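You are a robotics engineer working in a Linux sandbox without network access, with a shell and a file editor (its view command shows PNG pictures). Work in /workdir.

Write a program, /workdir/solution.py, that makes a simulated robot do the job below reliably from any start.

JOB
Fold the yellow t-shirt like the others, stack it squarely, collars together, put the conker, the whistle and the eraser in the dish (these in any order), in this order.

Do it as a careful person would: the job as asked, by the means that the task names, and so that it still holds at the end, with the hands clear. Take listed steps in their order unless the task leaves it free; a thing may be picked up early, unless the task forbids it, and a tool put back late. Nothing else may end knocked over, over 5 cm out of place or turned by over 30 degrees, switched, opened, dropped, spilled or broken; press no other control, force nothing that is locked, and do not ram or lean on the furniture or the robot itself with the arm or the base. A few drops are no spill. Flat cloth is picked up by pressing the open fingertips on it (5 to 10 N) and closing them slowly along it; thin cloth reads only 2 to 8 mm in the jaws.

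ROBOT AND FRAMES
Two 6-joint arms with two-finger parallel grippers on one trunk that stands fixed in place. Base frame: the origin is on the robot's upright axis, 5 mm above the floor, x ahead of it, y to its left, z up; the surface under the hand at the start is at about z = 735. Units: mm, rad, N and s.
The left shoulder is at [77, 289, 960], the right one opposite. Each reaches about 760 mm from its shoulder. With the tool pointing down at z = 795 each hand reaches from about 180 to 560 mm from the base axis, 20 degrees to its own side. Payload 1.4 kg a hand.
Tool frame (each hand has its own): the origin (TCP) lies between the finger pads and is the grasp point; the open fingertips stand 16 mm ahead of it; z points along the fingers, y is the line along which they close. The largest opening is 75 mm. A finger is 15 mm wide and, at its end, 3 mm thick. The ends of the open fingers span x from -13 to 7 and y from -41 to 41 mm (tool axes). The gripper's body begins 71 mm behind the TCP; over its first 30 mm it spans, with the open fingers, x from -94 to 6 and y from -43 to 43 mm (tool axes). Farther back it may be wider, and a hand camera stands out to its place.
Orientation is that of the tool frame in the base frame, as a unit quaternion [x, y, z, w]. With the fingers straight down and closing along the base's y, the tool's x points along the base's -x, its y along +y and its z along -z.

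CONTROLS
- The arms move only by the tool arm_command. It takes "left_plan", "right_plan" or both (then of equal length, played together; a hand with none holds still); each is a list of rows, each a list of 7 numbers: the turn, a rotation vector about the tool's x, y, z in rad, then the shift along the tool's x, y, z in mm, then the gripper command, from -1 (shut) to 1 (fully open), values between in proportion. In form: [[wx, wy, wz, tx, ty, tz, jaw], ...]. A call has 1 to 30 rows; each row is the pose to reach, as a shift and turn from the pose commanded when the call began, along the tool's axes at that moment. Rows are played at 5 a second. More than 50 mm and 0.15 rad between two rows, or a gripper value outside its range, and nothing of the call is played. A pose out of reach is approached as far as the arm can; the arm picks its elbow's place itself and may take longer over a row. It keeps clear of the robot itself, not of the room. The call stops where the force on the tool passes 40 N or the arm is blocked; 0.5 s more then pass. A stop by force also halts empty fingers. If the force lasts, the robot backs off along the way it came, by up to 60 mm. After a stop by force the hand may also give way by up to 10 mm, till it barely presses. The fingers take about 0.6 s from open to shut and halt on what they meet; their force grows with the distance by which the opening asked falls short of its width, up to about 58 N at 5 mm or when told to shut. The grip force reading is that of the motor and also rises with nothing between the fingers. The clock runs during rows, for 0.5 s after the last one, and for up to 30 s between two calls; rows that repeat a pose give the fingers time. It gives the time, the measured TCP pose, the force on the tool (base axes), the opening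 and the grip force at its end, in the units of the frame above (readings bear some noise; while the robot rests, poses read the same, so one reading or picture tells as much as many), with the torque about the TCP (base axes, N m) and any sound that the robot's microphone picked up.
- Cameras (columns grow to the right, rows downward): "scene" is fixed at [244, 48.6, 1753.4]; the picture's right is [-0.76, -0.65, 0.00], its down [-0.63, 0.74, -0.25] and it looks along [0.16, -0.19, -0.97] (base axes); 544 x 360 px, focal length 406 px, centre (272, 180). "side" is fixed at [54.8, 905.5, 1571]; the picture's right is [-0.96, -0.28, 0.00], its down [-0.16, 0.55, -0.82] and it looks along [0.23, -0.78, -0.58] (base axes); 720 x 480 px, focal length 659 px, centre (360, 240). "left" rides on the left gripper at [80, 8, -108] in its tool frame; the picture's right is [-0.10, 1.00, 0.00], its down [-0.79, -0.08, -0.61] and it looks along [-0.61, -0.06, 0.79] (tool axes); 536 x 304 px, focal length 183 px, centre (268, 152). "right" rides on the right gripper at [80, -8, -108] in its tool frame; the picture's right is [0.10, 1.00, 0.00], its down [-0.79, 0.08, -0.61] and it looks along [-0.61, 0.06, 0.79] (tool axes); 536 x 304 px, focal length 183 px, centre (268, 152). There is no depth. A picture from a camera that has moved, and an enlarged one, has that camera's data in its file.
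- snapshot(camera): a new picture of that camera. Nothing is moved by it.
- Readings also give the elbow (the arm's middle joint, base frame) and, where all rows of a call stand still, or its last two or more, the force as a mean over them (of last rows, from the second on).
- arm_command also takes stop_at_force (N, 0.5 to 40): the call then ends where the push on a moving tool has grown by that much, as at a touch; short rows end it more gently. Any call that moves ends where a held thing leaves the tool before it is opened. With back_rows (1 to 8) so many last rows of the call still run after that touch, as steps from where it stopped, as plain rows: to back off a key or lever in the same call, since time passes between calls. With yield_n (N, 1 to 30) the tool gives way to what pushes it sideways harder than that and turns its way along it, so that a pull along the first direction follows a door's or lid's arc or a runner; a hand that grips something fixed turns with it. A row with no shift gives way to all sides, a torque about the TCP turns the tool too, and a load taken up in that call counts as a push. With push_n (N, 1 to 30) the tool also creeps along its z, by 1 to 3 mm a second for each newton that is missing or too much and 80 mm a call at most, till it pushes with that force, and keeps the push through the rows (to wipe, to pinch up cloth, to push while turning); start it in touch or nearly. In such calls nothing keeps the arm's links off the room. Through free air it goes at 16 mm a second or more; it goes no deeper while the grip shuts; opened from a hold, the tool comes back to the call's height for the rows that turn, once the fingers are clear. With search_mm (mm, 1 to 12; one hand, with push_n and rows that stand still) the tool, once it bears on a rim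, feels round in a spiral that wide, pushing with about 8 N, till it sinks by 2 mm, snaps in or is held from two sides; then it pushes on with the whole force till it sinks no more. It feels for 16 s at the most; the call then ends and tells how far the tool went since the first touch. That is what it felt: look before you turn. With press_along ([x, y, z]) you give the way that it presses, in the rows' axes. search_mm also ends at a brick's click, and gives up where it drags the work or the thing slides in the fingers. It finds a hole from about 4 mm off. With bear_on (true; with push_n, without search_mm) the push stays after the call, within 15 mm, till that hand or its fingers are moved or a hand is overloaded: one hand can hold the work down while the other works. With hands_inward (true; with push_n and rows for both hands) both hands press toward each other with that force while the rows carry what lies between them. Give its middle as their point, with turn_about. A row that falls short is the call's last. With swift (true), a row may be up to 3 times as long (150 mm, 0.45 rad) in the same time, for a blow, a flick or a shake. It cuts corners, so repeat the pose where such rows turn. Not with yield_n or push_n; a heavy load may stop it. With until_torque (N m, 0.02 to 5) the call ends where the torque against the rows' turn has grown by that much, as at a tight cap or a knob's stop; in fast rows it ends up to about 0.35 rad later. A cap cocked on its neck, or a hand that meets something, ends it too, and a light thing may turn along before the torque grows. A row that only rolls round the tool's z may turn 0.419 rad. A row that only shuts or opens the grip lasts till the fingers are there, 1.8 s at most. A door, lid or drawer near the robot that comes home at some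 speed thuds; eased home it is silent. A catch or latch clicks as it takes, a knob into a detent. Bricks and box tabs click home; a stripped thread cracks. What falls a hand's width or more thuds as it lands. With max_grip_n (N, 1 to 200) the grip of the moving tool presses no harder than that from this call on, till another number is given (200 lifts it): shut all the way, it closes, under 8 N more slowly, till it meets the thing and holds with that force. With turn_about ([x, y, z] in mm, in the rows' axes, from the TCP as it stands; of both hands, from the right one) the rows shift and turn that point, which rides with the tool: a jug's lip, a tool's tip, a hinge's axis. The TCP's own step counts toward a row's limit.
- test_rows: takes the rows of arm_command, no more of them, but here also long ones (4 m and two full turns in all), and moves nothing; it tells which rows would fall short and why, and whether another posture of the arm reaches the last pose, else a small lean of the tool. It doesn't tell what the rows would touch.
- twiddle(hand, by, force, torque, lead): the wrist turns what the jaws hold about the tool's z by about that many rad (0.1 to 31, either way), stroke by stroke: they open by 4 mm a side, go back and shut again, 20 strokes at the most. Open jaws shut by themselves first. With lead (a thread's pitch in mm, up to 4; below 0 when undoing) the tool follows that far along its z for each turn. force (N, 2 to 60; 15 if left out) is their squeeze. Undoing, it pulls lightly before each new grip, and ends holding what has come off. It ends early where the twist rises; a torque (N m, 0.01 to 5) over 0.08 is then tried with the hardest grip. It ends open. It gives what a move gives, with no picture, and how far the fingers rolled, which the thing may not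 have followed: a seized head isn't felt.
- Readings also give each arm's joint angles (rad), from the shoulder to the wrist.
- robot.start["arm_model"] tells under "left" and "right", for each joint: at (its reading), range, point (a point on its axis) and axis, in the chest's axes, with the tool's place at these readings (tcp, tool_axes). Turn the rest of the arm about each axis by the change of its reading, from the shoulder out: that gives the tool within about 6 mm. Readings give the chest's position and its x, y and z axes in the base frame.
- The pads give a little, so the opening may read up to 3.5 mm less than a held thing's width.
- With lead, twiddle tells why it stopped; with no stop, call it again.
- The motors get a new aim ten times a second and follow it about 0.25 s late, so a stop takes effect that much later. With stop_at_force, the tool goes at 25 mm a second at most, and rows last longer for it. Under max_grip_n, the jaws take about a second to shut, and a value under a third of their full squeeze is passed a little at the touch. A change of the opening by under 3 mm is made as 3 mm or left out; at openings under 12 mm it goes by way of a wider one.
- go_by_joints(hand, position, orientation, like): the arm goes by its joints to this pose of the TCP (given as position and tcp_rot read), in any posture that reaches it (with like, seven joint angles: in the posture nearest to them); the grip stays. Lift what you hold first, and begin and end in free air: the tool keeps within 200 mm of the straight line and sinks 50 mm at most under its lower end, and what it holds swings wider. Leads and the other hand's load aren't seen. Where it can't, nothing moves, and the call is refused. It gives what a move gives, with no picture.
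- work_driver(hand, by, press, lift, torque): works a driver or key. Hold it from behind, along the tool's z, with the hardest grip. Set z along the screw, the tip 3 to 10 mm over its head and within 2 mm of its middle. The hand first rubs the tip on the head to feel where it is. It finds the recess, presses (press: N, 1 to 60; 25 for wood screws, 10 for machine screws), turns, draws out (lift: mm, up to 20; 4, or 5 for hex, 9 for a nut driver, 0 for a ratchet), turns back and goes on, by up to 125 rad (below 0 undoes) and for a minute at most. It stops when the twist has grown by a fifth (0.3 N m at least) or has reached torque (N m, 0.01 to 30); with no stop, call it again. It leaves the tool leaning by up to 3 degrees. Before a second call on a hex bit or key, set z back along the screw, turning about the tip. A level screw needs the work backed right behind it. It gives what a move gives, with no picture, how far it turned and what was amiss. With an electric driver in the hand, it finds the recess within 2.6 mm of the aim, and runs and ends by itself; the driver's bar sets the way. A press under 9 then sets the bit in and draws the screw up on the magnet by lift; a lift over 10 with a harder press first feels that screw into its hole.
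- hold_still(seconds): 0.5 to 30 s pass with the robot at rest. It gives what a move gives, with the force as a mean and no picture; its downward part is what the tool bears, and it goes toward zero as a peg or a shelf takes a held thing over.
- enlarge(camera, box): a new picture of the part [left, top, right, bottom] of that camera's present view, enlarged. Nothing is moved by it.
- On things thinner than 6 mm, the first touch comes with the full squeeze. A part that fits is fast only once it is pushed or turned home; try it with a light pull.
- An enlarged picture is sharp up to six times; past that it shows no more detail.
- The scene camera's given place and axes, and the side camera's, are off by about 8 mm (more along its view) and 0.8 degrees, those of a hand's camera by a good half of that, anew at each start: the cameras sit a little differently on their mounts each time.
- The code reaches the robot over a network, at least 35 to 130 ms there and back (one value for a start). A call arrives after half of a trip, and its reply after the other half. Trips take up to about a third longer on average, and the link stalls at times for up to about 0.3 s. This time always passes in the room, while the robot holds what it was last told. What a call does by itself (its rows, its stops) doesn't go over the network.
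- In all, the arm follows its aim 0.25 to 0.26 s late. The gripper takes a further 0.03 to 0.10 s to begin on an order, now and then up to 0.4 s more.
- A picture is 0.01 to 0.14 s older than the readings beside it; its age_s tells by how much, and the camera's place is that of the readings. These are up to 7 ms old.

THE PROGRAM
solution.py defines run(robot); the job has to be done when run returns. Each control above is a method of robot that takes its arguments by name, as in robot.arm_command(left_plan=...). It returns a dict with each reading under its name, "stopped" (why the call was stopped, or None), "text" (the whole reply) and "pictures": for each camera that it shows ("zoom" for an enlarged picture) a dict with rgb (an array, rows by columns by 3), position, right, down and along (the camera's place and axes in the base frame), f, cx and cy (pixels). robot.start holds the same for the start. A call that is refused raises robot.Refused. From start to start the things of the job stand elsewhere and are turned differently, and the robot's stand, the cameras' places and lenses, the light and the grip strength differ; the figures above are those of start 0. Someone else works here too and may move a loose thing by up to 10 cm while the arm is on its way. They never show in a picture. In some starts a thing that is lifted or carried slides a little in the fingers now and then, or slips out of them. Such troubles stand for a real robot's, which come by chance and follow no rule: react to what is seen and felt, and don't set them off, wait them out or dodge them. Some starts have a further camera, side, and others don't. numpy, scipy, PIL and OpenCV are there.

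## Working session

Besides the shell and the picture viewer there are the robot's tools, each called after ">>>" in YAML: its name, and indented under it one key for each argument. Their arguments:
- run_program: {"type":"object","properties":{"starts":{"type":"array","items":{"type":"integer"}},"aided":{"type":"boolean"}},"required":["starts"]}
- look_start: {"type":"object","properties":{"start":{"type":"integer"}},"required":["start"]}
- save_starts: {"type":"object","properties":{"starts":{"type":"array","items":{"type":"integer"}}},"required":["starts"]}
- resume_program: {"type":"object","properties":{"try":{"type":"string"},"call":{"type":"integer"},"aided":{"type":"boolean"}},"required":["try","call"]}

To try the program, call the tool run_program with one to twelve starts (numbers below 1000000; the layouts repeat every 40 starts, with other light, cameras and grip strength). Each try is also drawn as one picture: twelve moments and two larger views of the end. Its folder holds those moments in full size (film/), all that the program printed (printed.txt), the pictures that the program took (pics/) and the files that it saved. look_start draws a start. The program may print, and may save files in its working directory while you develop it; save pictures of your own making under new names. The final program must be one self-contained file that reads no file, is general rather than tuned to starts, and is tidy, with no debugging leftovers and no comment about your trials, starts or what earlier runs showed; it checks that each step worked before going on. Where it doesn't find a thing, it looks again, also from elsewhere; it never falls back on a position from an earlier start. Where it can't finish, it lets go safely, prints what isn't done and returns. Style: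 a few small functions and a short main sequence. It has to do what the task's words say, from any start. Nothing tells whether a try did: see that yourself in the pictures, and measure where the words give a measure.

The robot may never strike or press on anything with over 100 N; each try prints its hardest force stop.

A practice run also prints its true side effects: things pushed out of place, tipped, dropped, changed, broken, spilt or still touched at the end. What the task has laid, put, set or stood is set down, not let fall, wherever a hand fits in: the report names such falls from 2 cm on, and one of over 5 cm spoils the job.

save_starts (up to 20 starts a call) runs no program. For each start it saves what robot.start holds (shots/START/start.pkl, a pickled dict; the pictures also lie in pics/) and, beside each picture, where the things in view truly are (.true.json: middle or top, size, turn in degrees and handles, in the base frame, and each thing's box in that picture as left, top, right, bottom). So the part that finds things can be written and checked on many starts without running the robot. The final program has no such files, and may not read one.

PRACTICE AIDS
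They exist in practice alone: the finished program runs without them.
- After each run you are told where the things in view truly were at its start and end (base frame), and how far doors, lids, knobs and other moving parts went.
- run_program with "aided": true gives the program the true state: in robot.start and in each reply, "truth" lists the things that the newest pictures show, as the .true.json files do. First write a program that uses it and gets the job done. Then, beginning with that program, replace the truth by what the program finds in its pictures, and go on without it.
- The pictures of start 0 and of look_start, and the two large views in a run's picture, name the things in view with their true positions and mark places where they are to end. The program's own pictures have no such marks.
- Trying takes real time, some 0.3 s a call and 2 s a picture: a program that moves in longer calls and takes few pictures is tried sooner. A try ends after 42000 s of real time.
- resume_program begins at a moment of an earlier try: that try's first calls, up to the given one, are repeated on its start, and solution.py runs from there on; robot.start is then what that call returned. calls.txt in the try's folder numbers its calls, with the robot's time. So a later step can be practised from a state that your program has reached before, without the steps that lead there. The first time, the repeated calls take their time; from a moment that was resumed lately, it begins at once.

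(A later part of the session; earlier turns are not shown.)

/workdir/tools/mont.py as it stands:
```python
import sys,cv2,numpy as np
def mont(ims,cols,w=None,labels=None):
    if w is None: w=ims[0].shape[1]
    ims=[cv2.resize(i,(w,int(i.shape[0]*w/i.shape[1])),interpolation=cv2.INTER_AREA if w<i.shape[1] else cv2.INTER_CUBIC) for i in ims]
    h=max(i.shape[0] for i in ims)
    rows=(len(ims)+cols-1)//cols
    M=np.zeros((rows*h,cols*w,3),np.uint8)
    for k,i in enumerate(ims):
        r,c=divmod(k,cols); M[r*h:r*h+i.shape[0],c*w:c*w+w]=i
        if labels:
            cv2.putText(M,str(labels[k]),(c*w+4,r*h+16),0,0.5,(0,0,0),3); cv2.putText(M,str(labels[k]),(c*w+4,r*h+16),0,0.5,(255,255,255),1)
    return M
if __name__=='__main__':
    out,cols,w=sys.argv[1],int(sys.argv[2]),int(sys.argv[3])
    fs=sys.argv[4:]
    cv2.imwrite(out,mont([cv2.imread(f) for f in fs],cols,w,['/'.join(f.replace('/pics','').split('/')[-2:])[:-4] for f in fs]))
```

>>> run_program:
  starts: [0,1,2,4,7,10,11,12,14,18]
  aided: true

```text
start 0: the program ran to its end; ended at 156 s after 94 calls; force stops 0; side effects: none; picture: runs/009_start0/film.png
truly, at the start (base frame, mm): yellow t-shirt middle [524.0, 205.0, 737.0], its own corners (two of the hem, then the upper outer ends) [[325.0, 410.0, 737.0], [266.0, 82.0, 737.0], [592.0, -64.0, 738.0], [681.0, 433.0, 738.0]], the middle of its top edge [723.0, 169.0, 737.0], 100% lying open; conker middle [267.0, -93.0, 747.0], turned 78.0 degrees; finds dish top [281.0, -281.0, 739.0], turned -96.0 degrees; whistle middle [352.0, -82.0, 744.0], turned 168.0 degrees; eraser middle [427.0, -71.0, 743.0], turned -39.0 degrees; dish middle [281.0, -281.0, 749.0], turned -96.0 degrees; folded green t-shirt middle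 [486.0, -241.0, 787.0], turned -100.0 degrees; folded white t-shirt middle [488.0, -251.0, 766.0], turned -99.0 degrees; folded blue t-shirt middle [494.0, -248.0, 745.0], turned -102.0 degrees
truly, at the end (base frame, mm): yellow t-shirt middle [524.0, 205.0, 737.0], its own corners (two of the hem, then the upper outer ends) [[325.0, 410.0, 737.0], [266.0, 82.0, 737.0], [592.0, -64.0, 738.0], [681.0, 433.0, 738.0]], the middle of its top edge [723.0, 169.0, 737.0], 100% lying open; conker middle [297.0, -250.0, 751.0], turned 97.0 degrees; finds dish top [281.0, -281.0, 739.0], turned -96.0 degrees; whistle middle [294.0, -314.0, 748.0], turned -71.0 degrees; eraser middle [262.0, -308.0, 747.0], turned 85.0 degrees

start 1: the program ran to its end; ended at 155 s after 88 calls; force stops 0; side effects: none; picture: runs/009_start1/film.png
truly, at the start (base frame, mm): yellow t-shirt middle [618.0, 228.0, 736.0], its own corners (two of the hem, then the upper outer ends) [[405.0, 417.0, 735.0], [371.0, 86.0, 736.0], [707.0, -35.0, 737.0], [758.0, 468.0, 737.0]], the middle of its top edge [820.0, 207.0, 735.0], 100% lying open; conker middle [363.0, -63.0, 746.0], turned 159.0 degrees; finds dish top [397.0, -254.0, 738.0], turned -97.0 degrees; whistle middle [442.0, -121.0, 743.0], turned -68.0 degrees; eraser middle [435.0, -34.0, 742.0], turned -79.0 degrees; dish middle [397.0, -254.0, 748.0], turned -97.0 degrees; folded green t-shirt middle [633.0, -180.0, 786.0], turned -91.0 degrees; folded white t-shirt middle [639.0, -186.0, 764.0], turned -90.0 degrees; folded blue t-shirt middle [642.0, -182.0, 744.0], turned -93.0 degrees
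truly, at the end (base frame, mm): yellow t-shirt middle [618.0, 228.0, 736.0], its own corners (two of the hem, then the upper outer ends) [[405.0, 417.0, 735.0], [371.0, 86.0, 736.0], [707.0, -35.0, 737.0], [758.0, 468.0, 737.0]], the middle of its top edge [820.0, 207.0, 735.0], 100% lying open; conker middle [375.0, -279.0, 766.0], turned 151.0 degrees; finds dish top [397.0, -254.0, 738.0], turned -97.0 degrees; whistle middle [413.0, -288.0, 747.0], turned 84.0 degrees; eraser middle [374.0, -282.0, 746.0], turned -67.0 degrees

start 2: the program ran to its end; ended at 144 s after 88 calls; force stops 0; side effects: none; picture: runs/009_start2/film.png
truly, at the start (base frame, mm): yellow t-shirt middle [587.0, 276.0, 749.0], its own corners (two of the hem, then the upper outer ends) [[360.0, 449.0, 749.0], [350.0, 117.0, 749.0], [693.0, 21.0, 750.0], [709.0, 525.0, 750.0]], the middle of its top edge [789.0, 270.0, 749.0], 100% lying open; conker middle [434.0, -116.0, 759.0], turned -83.0 degrees; finds dish top [423.0, -271.0, 751.0], turned -88.0 degrees; whistle middle [368.0, -9.0, 756.0], turned -33.0 degrees; eraser middle [437.0, -16.0, 755.0], turned 12.0 degrees; dish middle [423.0, -271.0, 761.0], turned -88.0 degrees
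truly, at the end (base frame, mm): yellow t-shirt middle [587.0, 276.0, 749.0], its own corners (two of the hem, then the upper outer ends) [[360.0, 449.0, 749.0], [350.0, 117.0, 749.0], [693.0, 21.0, 750.0], [709.0, 525.0, 750.0]], the middle of its top edge [789.0, 270.0, 749.0], 100% lying open; conker middle [454.0, -249.0, 763.0], turned -102.0 degrees; finds dish top [427.0, -269.0, 751.0], turned -89.0 degrees; whistle middle [411.0, -241.0, 760.0], turned -89.0 degrees; eraser middle [414.0, -304.0, 759.0], turned -89.0 degrees

start 4: the program ran to its end; ended at 158 s after 91 calls; force stops 0; side effects: none; picture: runs/009_start4/film.png
truly, at the start (base frame, mm): yellow t-shirt middle [546.0, 333.0, 743.0], its own corners (two of the hem, then the upper outer ends) [[325.0, 514.0, 742.0], [304.0, 182.0, 743.0], [645.0, 74.0, 744.0], [677.0, 578.0, 744.0]], the middle of its top edge [748.0, 320.0, 742.0], 100% lying open; conker middle [417.0, 73.0, 753.0], turned -129.0 degrees; finds dish top [341.0, -154.0, 745.0], turned -88.0 degrees; whistle middle [371.0, -31.0, 750.0], turned -123.0 degrees; eraser middle [297.0, -43.0, 749.0], turned -108.0 degrees; dish middle [341.0, -154.0, 755.0], turned -88.0 degrees; folded green t-shirt middle [574.0, -101.0, 793.0], turned -92.0 degrees; folded white t-shirt middle [577.0, -109.0, 771.0], turned -91.0 degrees; folded blue t-shirt middle [583.0, -105.0, 751.0], turned -94.0 degrees
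truly, at the end (base frame, mm): yellow t-shirt middle [546.0, 333.0, 743.0], its own corners (two of the hem, then the upper outer ends) [[325.0, 514.0, 742.0], [304.0, 182.0, 743.0], [645.0, 74.0, 744.0], [677.0, 578.0, 744.0]], the middle of its top edge [748.0, 320.0, 742.0], 100% lying open; conker middle [316.0, -181.0, 757.0], turned -72.0 degrees; finds dish top [341.0, -154.0, 745.0], turned -88.0 degrees; whistle middle [325.0, -129.0, 754.0], turned 141.0 degrees; eraser middle [355.0, -130.0, 753.0], turned 123.0 degrees

start 7: the program ran to its end; ended at 152 s after 88 calls; force stops 0; side effects: none; picture: runs/009_start7/film.png
truly, at the start (base frame, mm): yellow t-shirt middle [592.0, 191.0, 737.0], its own corners (two of the hem, then the upper outer ends) [[381.0, 383.0, 737.0], [342.0, 53.0, 737.0], [676.0, -73.0, 738.0], [735.0, 428.0, 738.0]], the middle of its top edge [793.0, 167.0, 737.0], 100% lying open; conker middle [335.0, -158.0, 747.0], turned 176.0 degrees; finds dish top [379.0, -309.0, 739.0], turned -93.0 degrees; whistle middle [349.0, -57.0, 744.0], turned -10.0 degrees; eraser middle [424.0, -48.0, 743.0], turned -29.0 degrees; dish middle [379.0, -309.0, 749.0], turned -93.0 degrees; folded green t-shirt middle [582.0, -209.0, 787.0], turned -91.0 degrees; folded white t-shirt middle [588.0, -214.0, 766.0], turned -90.0 degrees; folded blue t-shirt middle [592.0, -210.0, 745.0], turned -92.0 degrees
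truly, at the end (base frame, mm): yellow t-shirt middle [592.0, 191.0, 737.0], its own corners (two of the hem, then the upper outer ends) [[381.0, 383.0, 737.0], [342.0, 53.0, 737.0], [676.0, -73.0, 738.0], [735.0, 428.0, 738.0]], the middle of its top edge [793.0, 167.0, 737.0], 100% lying open; conker middle [347.0, -305.0, 751.0], turned 146.0 degrees; finds dish top [379.0, -309.0, 739.0], turned -93.0 degrees; whistle middle [396.0, -340.0, 748.0], turned 104.0 degrees; eraser middle [395.0, -278.0, 747.0], turned 88.0 degrees

start 10: the program ran to its end; ended at 147 s after 88 calls; force stops 0; side effects: none; picture: runs/009_start10/film.png
truly, at the start (base frame, mm): yellow t-shirt middle [576.0, 249.0, 733.0], its own corners (two of the hem, then the upper outer ends) [[356.0, 430.0, 733.0], [334.0, 98.0, 733.0], [674.0, -10.0, 734.0], [707.0, 493.0, 734.0]], the middle of its top edge [778.0, 236.0, 733.0], 100% lying open; conker middle [404.0, -177.0, 743.0], turned -95.0 degrees; finds dish top [411.0, -279.0, 735.0], turned -85.0 degrees; whistle middle [463.0, -173.0, 740.0], turned -173.0 degrees; eraser middle [400.0, -95.0, 739.0], turned -64.0 degrees; dish middle [411.0, -279.0, 745.0], turned -85.0 degrees; folded green t-shirt middle [632.0, -210.0, 783.0], turned -83.0 degrees; folded white t-shirt middle [639.0, -211.0, 762.0], turned -82.0 degrees; folded blue t-shirt middle [644.0, -206.0, 741.0], turned -85.0 degrees
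truly, at the end (base frame, mm): yellow t-shirt middle [576.0, 249.0, 733.0], its own corners (two of the hem, then the upper outer ends) [[356.0, 430.0, 733.0], [334.0, 98.0, 733.0], [674.0, -10.0, 734.0], [707.0, 493.0, 734.0]], the middle of its top edge [778.0, 236.0, 733.0], 100% lying open; conker middle [435.0, -288.0, 747.0], turned -147.0 degrees; finds dish top [411.0, -279.0, 735.0], turned -85.0 degrees; whistle middle [430.0, -238.0, 744.0], turned 148.0 degrees; eraser middle [393.0, -300.0, 743.0], turned 96.0 degrees

start 11: the program ran to its end; ended at 170 s after 102 calls; force stops 0; side effects: none; picture: runs/009_start11/film.png
truly, at the start (base frame, mm): yellow t-shirt middle [494.0, 306.0, 738.0], its own corners (two of the hem, then the upper outer ends) [[255.0, 461.0, 737.0], [271.0, 128.0, 738.0], [621.0, 59.0, 739.0], [597.0, 564.0, 739.0]], the middle of its top edge [697.0, 316.0, 737.0], 100% lying open; conker middle [271.0, -15.0, 748.0], turned 19.0 degrees; finds dish top [335.0, -154.0, 740.0], turned -178.0 degrees; whistle middle [467.0, 4.0, 745.0], turned -75.0 degrees; eraser middle [339.0, 48.0, 744.0], turned -11.0 degrees; dish middle [335.0, -154.0, 750.0], turned -178.0 degrees; folded green t-shirt middle [557.0, -155.0, 788.0], turned -82.0 degrees; folded white t-shirt middle [564.0, -159.0, 766.0], turned -81.0 degrees; folded blue t-shirt middle [567.0, -154.0, 746.0], turned -83.0 degrees
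truly, at the end (base frame, mm): yellow t-shirt middle [494.0, 306.0, 738.0], its own corners (two of the hem, then the upper outer ends) [[255.0, 461.0, 737.0], [271.0, 128.0, 738.0], [621.0, 59.0, 739.0], [597.0, 564.0, 739.0]], the middle of its top edge [697.0, 316.0, 737.0], 100% lying open; conker middle [311.0, -131.0, 752.0], turned -103.0 degrees; finds dish top [335.0, -154.0, 740.0], turned -178.0 degrees; whistle middle [304.0, -166.0, 749.0], turned -129.0 degrees; eraser middle [370.0, -165.0, 748.0], turned 2.0 degrees

start 12: the program ran to its end; ended at 247 s after 168 calls; force stops 0; side effects: none; picture: runs/009_start12/film.png
truly, at the start (base frame, mm): yellow t-shirt middle [483.0, 201.0, 742.0], its own corners (two of the hem, then the upper outer ends) [[271.0, 393.0, 741.0], [234.0, 62.0, 742.0], [569.0, -62.0, 743.0], [625.0, 439.0, 743.0]], the middle of its top edge [684.0, 179.0, 741.0], 100% lying open; conker middle [401.0, -21.0, 752.0], turned 74.0 degrees; finds dish top [280.0, -260.0, 744.0], turned -102.0 degrees; whistle middle [245.0, -112.0, 749.0], turned -158.0 degrees; eraser middle [286.0, -17.0, 748.0], turned 10.0 degrees; folded green t-shirt middle [493.0, -196.0, 792.0], turned -83.0 degrees; folded white t-shirt middle [500.0, -197.0, 770.0], turned -82.0 degrees; dish middle [280.0, -260.0, 754.0], turned -102.0 degrees; folded blue t-shirt middle [505.0, -190.0, 750.0], turned -85.0 degrees; folding card middle [769.0, -175.0, 872.0], turned -90.0 degrees
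truly, at the end (base frame, mm): yellow t-shirt middle [483.0, 201.0, 742.0], its own corners (two of the hem, then the upper outer ends) [[271.0, 393.0, 741.0], [234.0, 62.0, 742.0], [569.0, -62.0, 743.0], [625.0, 439.0, 743.0]], the middle of its top edge [684.0, 179.0, 741.0], 100% lying open; conker middle [401.0, -21.0, 752.0], turned 74.0 degrees; finds dish top [280.0, -260.0, 744.0], turned -102.0 degrees; whistle middle [245.0, -112.0, 749.0], turned -158.0 degrees; eraser middle [286.0, -17.0, 748.0], turned 10.0 degrees; dish middle [280.0, -260.0, 754.0], turned -102.0 degrees; folded green t-shirt middle [493.0, -196.0, 792.0], turned -83.0 degrees; folded white t-shirt middle [500.0, -197.0, 770.0], turned -82.0 degrees; folded blue t-shirt middle [505.0, -190.0, 750.0], turned -85.0 degrees

start 14: the program ran to its end; ended at 144 s after 88 calls; force stops 0; side effects: child pile was pushed out of place; picture: runs/009_start14/film.png
truly, at the start (base frame, mm): yellow t-shirt middle [479.0, 170.0, 735.0], its own corners (two of the hem, then the upper outer ends) [[278.0, 372.0, 734.0], [223.0, 44.0, 735.0], [551.0, -97.0, 735.0], [633.0, 401.0, 735.0]], the middle of its top edge [679.0, 137.0, 734.0], 100% lying open; conker middle [304.0, -75.0, 744.0], turned -6.0 degrees; finds dish top [268.0, -314.0, 736.0], turned -96.0 degrees; whistle middle [381.0, -30.0, 741.0], turned -143.0 degrees; eraser middle [390.0, -100.0, 740.0], turned -112.0 degrees; folded green t-shirt middle [471.0, -276.0, 784.0], turned -90.0 degrees; folded white t-shirt middle [478.0, -278.0, 763.0], turned -89.0 degrees; dish middle [268.0, -314.0, 746.0], turned -96.0 degrees; folded blue t-shirt middle [483.0, -274.0, 742.0], turned -91.0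 degrees; folding card middle [742.0, -218.0, 865.0], turned -97.0 degrees
truly, at the end (base frame, mm): yellow t-shirt middle [479.0, 170.0, 735.0], its own corners (two of the hem, then the upper outer ends) [[278.0, 372.0, 734.0], [223.0, 44.0, 735.0], [551.0, -97.0, 735.0], [633.0, 401.0, 735.0]], the middle of its top edge [679.0, 137.0, 734.0], 100% lying open; conker middle [254.0, -276.0, 748.0], turned -85.0 degrees; finds dish top [268.0, -314.0, 736.0], turned -96.0 degrees; whistle middle [276.0, -340.0, 745.0], turned -74.0 degrees; eraser middle [290.0, -280.0, 744.0], turned -96.0 degrees; dish middle [268.0, -314.0, 746.0], turned -96.0 degrees

start 18: the program ran to its end; ended at 117 s after 73 calls; force stops 0; side effects: none; picture: runs/009_start18/film.png
truly, at the start (base frame, mm): yellow t-shirt middle [524.0, 272.0, 739.0], its own corners (two of the hem, then the upper outer ends) [[286.0, 429.0, 738.0], [300.0, 96.0, 739.0], [650.0, 25.0, 739.0], [628.0, 530.0, 739.0]], the middle of its top edge [727.0, 281.0, 738.0], 100% lying open; conker middle [390.0, -120.0, 748.0], turned 136.0 degrees; finds dish top [383.0, -268.0, 740.0], turned -84.0 degrees; whistle middle [391.0, -43.0, 745.0], turned -149.0 degrees; eraser middle [310.0, -64.0, 744.0], turned -75.0 degrees; dish middle [383.0, -268.0, 750.0], turned -84.0 degrees; folded green t-shirt middle [578.0, -185.0, 788.0], turned -83.0 degrees; folded white t-shirt middle [585.0, -190.0, 767.0], turned -82.0 degrees; folded blue t-shirt middle [588.0, -186.0, 746.0], turned -85.0 degrees
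truly, at the end (base frame, mm): yellow t-shirt middle [524.0, 272.0, 739.0], its own corners (two of the hem, then the upper outer ends) [[286.0, 429.0, 738.0], [300.0, 96.0, 739.0], [650.0, 25.0, 739.0], [628.0, 530.0, 739.0]], the middle of its top edge [727.0, 281.0, 738.0], 100% lying open; conker middle [366.0, -286.0, 752.0], turned 144.0 degrees; finds dish top [383.0, -268.0, 740.0], turned -84.0 degrees; whistle middle [391.0, -43.0, 745.0], turned -149.0 degrees; eraser middle [362.0, -237.0, 748.0], turned 97.0 degrees
```

```bash
cd /workdir; for s in 0 1 10 11; do echo == $s; cut -c1-200 runs/009_start$s/out.txt | sed 's/\.0//g'; done; for s in 12 18; do echo == $s; head -7 runs/009_start$s/out.txt| cut -c1-230 | sed 's/\.0//g'; done; python3 tools/mont.py view/a.png 4 400 runs/009_start14/film/* $(ls runs/009_start18/pics/*zoom.png | head -1) $(ls runs/009_start1/pics/*zoom.png | sed -n 4p)
```

```text
== 0
CAL [0.2 6.7 1. ] 0.7 [ 0.4 -0.1 -0.5  0.4  3.7 -2.4] [ 0.9 -1.9  2.4 -3.9 -0.8  6.2]
  seen scene {'conker': ([4, 5], 30, 28, -36), 'whistle': ([2, 2], 50, 24, -25), 'eraser': ([5, 7], 45, 22, 1)}
folded green t-shirt [5.2 6.3] 1.9
dish [7.9 6.7] 0.3
  seen scene {'conker': ([3, 5], 30, 30, 53), 'whistle': ([2, 2], 52, 24, -25), 'eraser': ([5, 7], 45, 22, 1)}
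  seen right {'eraser': ([-9, 23], 30, 12, 43), 'whistle': ([1, 4], 56, 23, -21), 'conker': ([2, 5], 33, 31, -19)}
  seen scene {'conker': ([3, 5], 30, 30, 53), 'whistle': ([-48, -229], 51, 22, -64), 'eraser': ([5, 7], 45, 22, 1)}
  seen right {'whistle': ([-47, -239], 83, 21, -74), 'eraser': ([6, 9], 52, 23, 1)}
  seen scene {'conker': ([4, 5], 30, 28, -36), 'whistle': ([-44, -229], 51, 22, -81), 'eraser': ([-158, -234], 47, 22, -55)}
  seen right {'conker': ([-8, -55], 31, 29, -11)}
  seen right {'conker': ([-17, -84], 29, 28, -53)}
  seen right {'conker': ([-18, -83], 30, 26, -52)}
  seen scene {'conker': ([37, -154], 28, 28, 26), 'whistle': ([-48, -229], 51, 22, -64), 'eraser': ([-158, -234], 47, 22, -55)}
LEFT []
== 1
CAL [-4.7  4.   2.9] 0.4 [-0.6  2.1 -4.   4.5  0.3 -1.5] [-0.2 -1.3  1.9 -0.9 -1.2  4.5]
  seen scene {'conker': ([-3, 0], 30, 29, 50), 'whistle': ([-1, -0], 53, 24, 1), 'eraser': ([-2, 3], 47, 24, -1)}
folded green t-shirt [-3.2  4. ] 0.4
dish [-0.6  3.5] -0.3
  seen scene {'conker': ([-3, 0], 30, 29, 50), 'whistle': ([-1, -0], 53, 24, 1), 'eraser': ([-3, 4], 47, 24, 1)}
  seen right {'conker': ([-2, -5], 26, 7, 49), 'eraser': ([-6, -4], 25, 24, 1), 'whistle': ([-7, 5], 52, 23, 1)}
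  seen scene {'whistle': ([-29, -167], 57, 25, -36), 'conker': ([-3, 0], 30, 29, 50), 'eraser': ([-2, 3], 47, 24, 0)}
  seen right {'conker': ([-4, 4], 36, 31, -14), 'eraser': ([-2, 5], 49, 23, 1)}
  seen scene {'conker': ([-2, 1], 29, 28, -41)}
  seen right {'conker': ([-4, 2], 32, 31, -88)}
  seen scene {'conker': ([10, -220], 46, 31, -40), 'whistle': ([-30, -167], 57, 26, -36)}
LEFT ['eraser']
== 10
CAL [ 3.1 -0.2 -2.2] -0.8 [ 0.8 -1.2  2.4 -3.1  1.  -2.3] [-0.6  1.7 -2.3  3.   0.9  0.4]
  seen scene {'whistle': ([-3, -8], 56, 25, -23), 'conker': ([-1, -3], 29, 29, -37), 'eraser': ([-1, -2], 48, 24, -2)}
folded green t-shirt [-3.3 -7.1] 0.8
dish [-2.9 -0.4] -0.4
  seen scene {'whistle': ([-3, -8], 56, 25, -23), 'conker': ([-1, -3], 29, 29, -37), 'eraser': ([-1, -2], 48, 24, 0)}
  seen right {'whistle': ([3, -8], 65, 23, -20), 'conker': ([4, -4], 36, 32, 59), 'eraser': ([14, -6], 47, 21, -36)}
  seen scene {'conker': ([-1, -3], 29, 29, -37), 'whistle': ([-34, -72], 49, 22, -51), 'eraser': ([-1, -2], 48, 24, 0)}
  seen right {'conker': ([-3, -0], 32, 28, -53), 'eraser': ([-2, -1], 49, 23, 0)}
  seen scene {'conker': ([-1, -3], 29, 29, -37), 'whistle': ([-33, -72], 47, 21, -51), 'eraser': ([-10, -208], 47, 22, -22)}
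  seen right {'whistle': ([-35, -66], 55, 26, -42), 'conker': ([-1, -1], 31, 31, 12)}
  seen scene {'conker': ([29, -115], 29, 28, 51), 'whistle': ([-33, -72], 47, 21, -51), 'eraser': ([-10, -208], 47, 22, -22)}
LEFT []
== 11
CAL [-13.4   3.1  -2.3] -0 [ 0.7 -0.3  0.9  1.8  2.1 -0.9] [-0.5  2.3 -2.3  5.2  1.3 -1.1]
  seen scene {'whistle': ([-7, 1], 50, 24, -26), 'conker': ([-13, 4], 32, 29, 2), 'eraser': ([-11, 3], 47, 23, 1)}
folded green t-shirt [-12.6   1.6] 1.6
dish [-9.   3.8] 0.2
  seen scene {'whistle': ([-8, 1], 51, 24, -24), 'conker': ([-13, 4], 32, 29, 2), 'eraser': ([-11, 3], 47, 23, 1)}
  seen right {'whistle': ([-2, 2], 57, 23, -22), 'eraser': ([-4, -1], 52, 29, 1), 'conker': ([-9, 3], 36, 30, -39)}
Trying again, as the fingers missed the whistle
  seen scene {'whistle': ([-11, -6], 51, 24, -46), 'conker': ([-13, 4], 32, 29, 2), 'eraser': ([-11, 3], 47, 23, 1)}
  seen right {'whistle': ([-8, -6], 57, 23, -44), 'eraser': ([-7, -2], 50, 29, 1)}
  seen scene {'whistle': ([-174, -174], 52, 21, -79), 'conker': ([-13, 4], 32, 29, 2), 'eraser': ([-11, 3], 47, 23, 1)}
  seen right {'whistle': ([-178, -172], 58, 36, -53), 'conker': ([-15, 2], 32, 30, 85), 'eraser': ([-17, 2], 48, 22, 0)}
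  seen scene {'whistle': ([-174, -174], 52, 21, -79), 'conker': ([-13, 4], 32, 29, 2), 'eraser': ([16, -211], 42, 23, 12)}
  seen right {'eraser': ([29, -199], 37, 10, -12), 'conker': ([-16, 7], 32, 31, 45)}
  seen scene {'whistle': ([-174, -174], 52, 21, -79), 'conker': ([26, -115], 30, 29, 2), 'eraser': ([17, -211], 41, 23, 12)}
LEFT []
== 12
CAL [-7.9  1.9  0.7] 0.9 [-0.7  1.6 -2.1  4.2  1.2 -0.5] [ 1.4 -0.6  0.5 -0.5  2.2  2.2]
  seen scene {'conker': ([-4, 5], 30, 30, 51), 'whistle': ([-3, -4], 51, 26, -23), 'eraser': ([-3, 3], 46, 23, 1)}
folded green t-shirt [-1.1  4.2] 1.6
dish [0.9 5.7] 2
  seen scene {'conker': ([-4, 4], 30, 29, -38), 'whistle': ([-3, -3], 49, 26, -25), 'eraser': ([-3, 3], 46, 23, 2)}
  seen right {}
Trying again, as the whistle is no longer where it was
== 18
CAL [-4.7  1.1  0.8] -0.8 [ 0.9 -1.4  2.  -1.1  1.2 -1.8] [-0.8  2.  -2.   4.7 -0.1 -3.2]
  seen scene {'eraser': ([-6, 2], 44, 30, -2), 'conker': ([-8, 1], 28, 28, -24)}
folded green t-shirt [-10.1  -4.2] 0.4
dish [-6.3  3.7] 0.7
  seen scene {'eraser': ([-6, 2], 44, 31, -3), 'conker': ([-9, 1], 29, 28, 69)}
  seen right {'whistle': ([-10, 3], 58, 27, -2), 'eraser': ([-10, 3], 49, 23, -1), 'conker': ([-9, 3], 32, 31, -86)}
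  seen scene {'eraser': ([39, -175], 43, 30, -7), 'conker': ([-8, 1], 28, 28, -24)}
```

View /workdir/view/a.png

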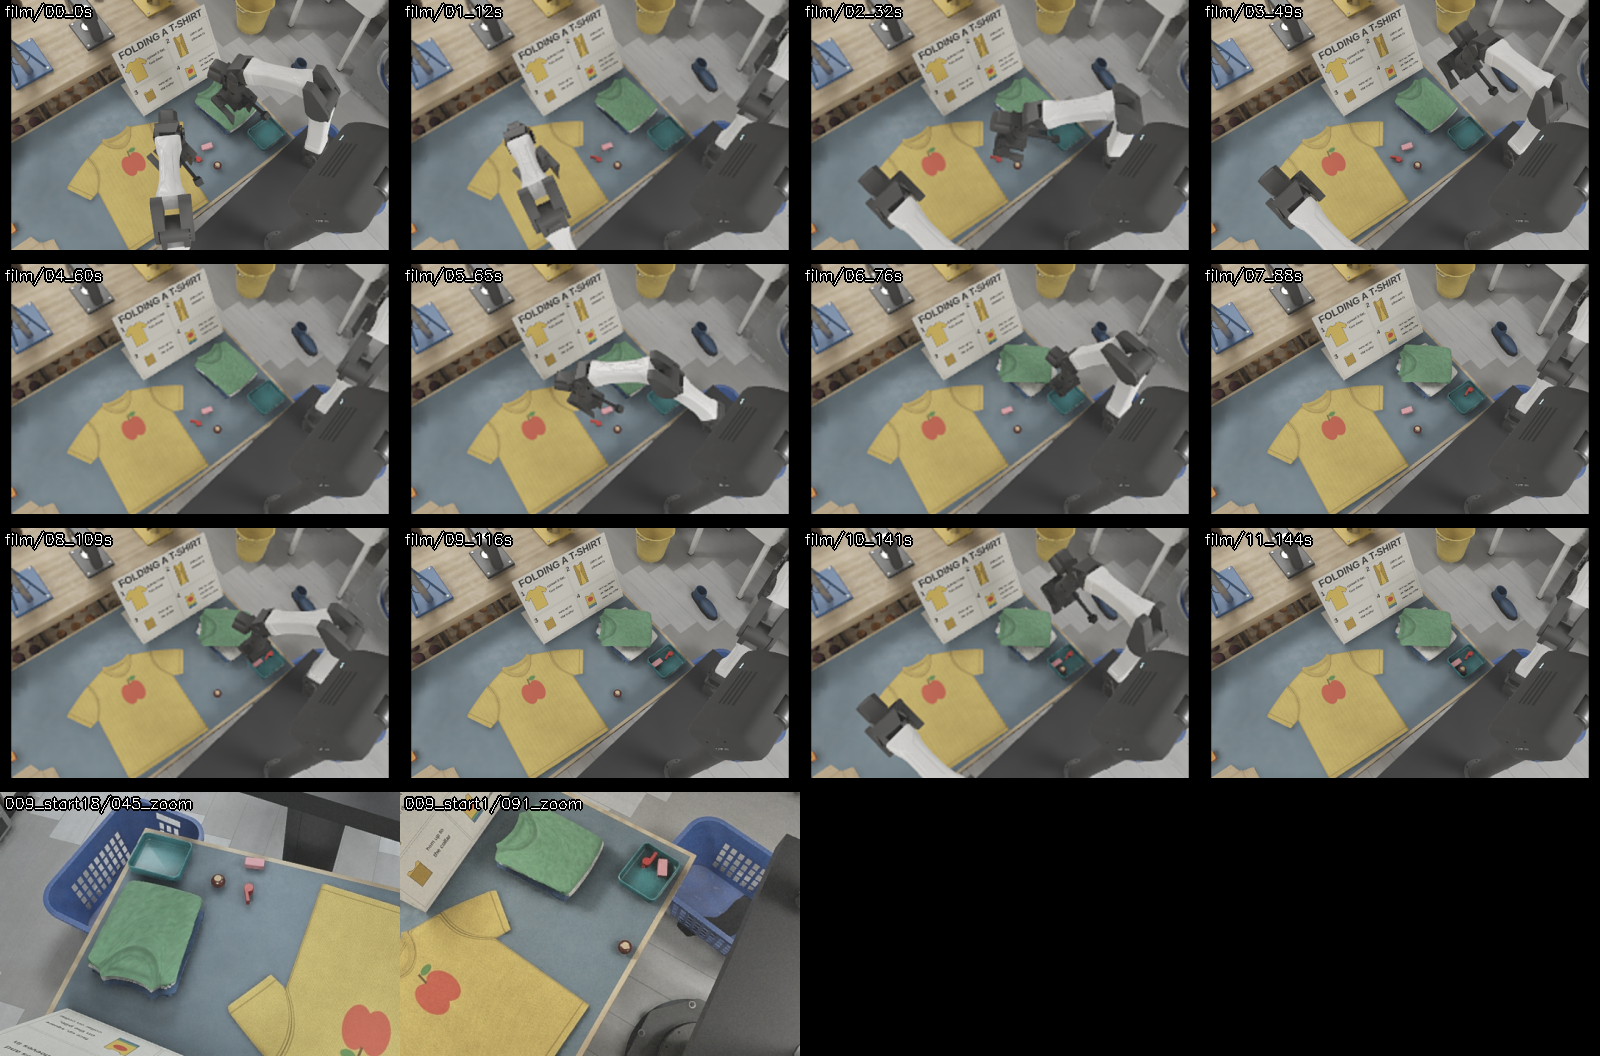

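```bash
cd /workdir && python3 tools/mont.py view/a.png 3 536 $(ls runs/009_start12/pics/*right.png | sed -n 8p) $(ls runs/009_start11/pics/*right.png | sed -n 8,10p) $(ls runs/009_start10/pics/*right.png | sed -n 8,9p) $(ls runs/009_start14/pics/*right.png | sed -n 9p) $(ls runs/009_start0/pics/*right.png | sed -n '11p;15p'); grep -h -c . runs/009_start{2,4,7,14}/out.txt; grep -h -E "CAL|Try|LEFT" runs/009_start{2,4,7,14}/out.txt
```

```text
12
13
12
12
CAL [ 1.1  3.1 -0.5] 0.8 [-1.6  0.  -0.1 -0.1 -1.4  2.9] [-0.7 -1.   2.  -2.4 -2.8 -1.2]
LEFT []
CAL [-0.7  0.9  2.3] -0.3 [ 0.  -1.1  0.9 -0.5 -0.2 -0.6] [-0.5  1.7 -2.5  3.2  1.   0.7]
LEFT ['whistle']
CAL [-2.7 -0.7  0.8] -0.4 [ 1.   0.2 -0.4  0.5  1.9 -0.8] [-0.2  0.4 -0.6  2.   1.1  1.4]
LEFT []
CAL [1.4 0.1 0.5] -0.0 [ 0.3 -0.6  0.7 -1.1  0.9  1. ] [-0.3  0.3 -0.4  0.7  1.4  2.7]
LEFT []
```

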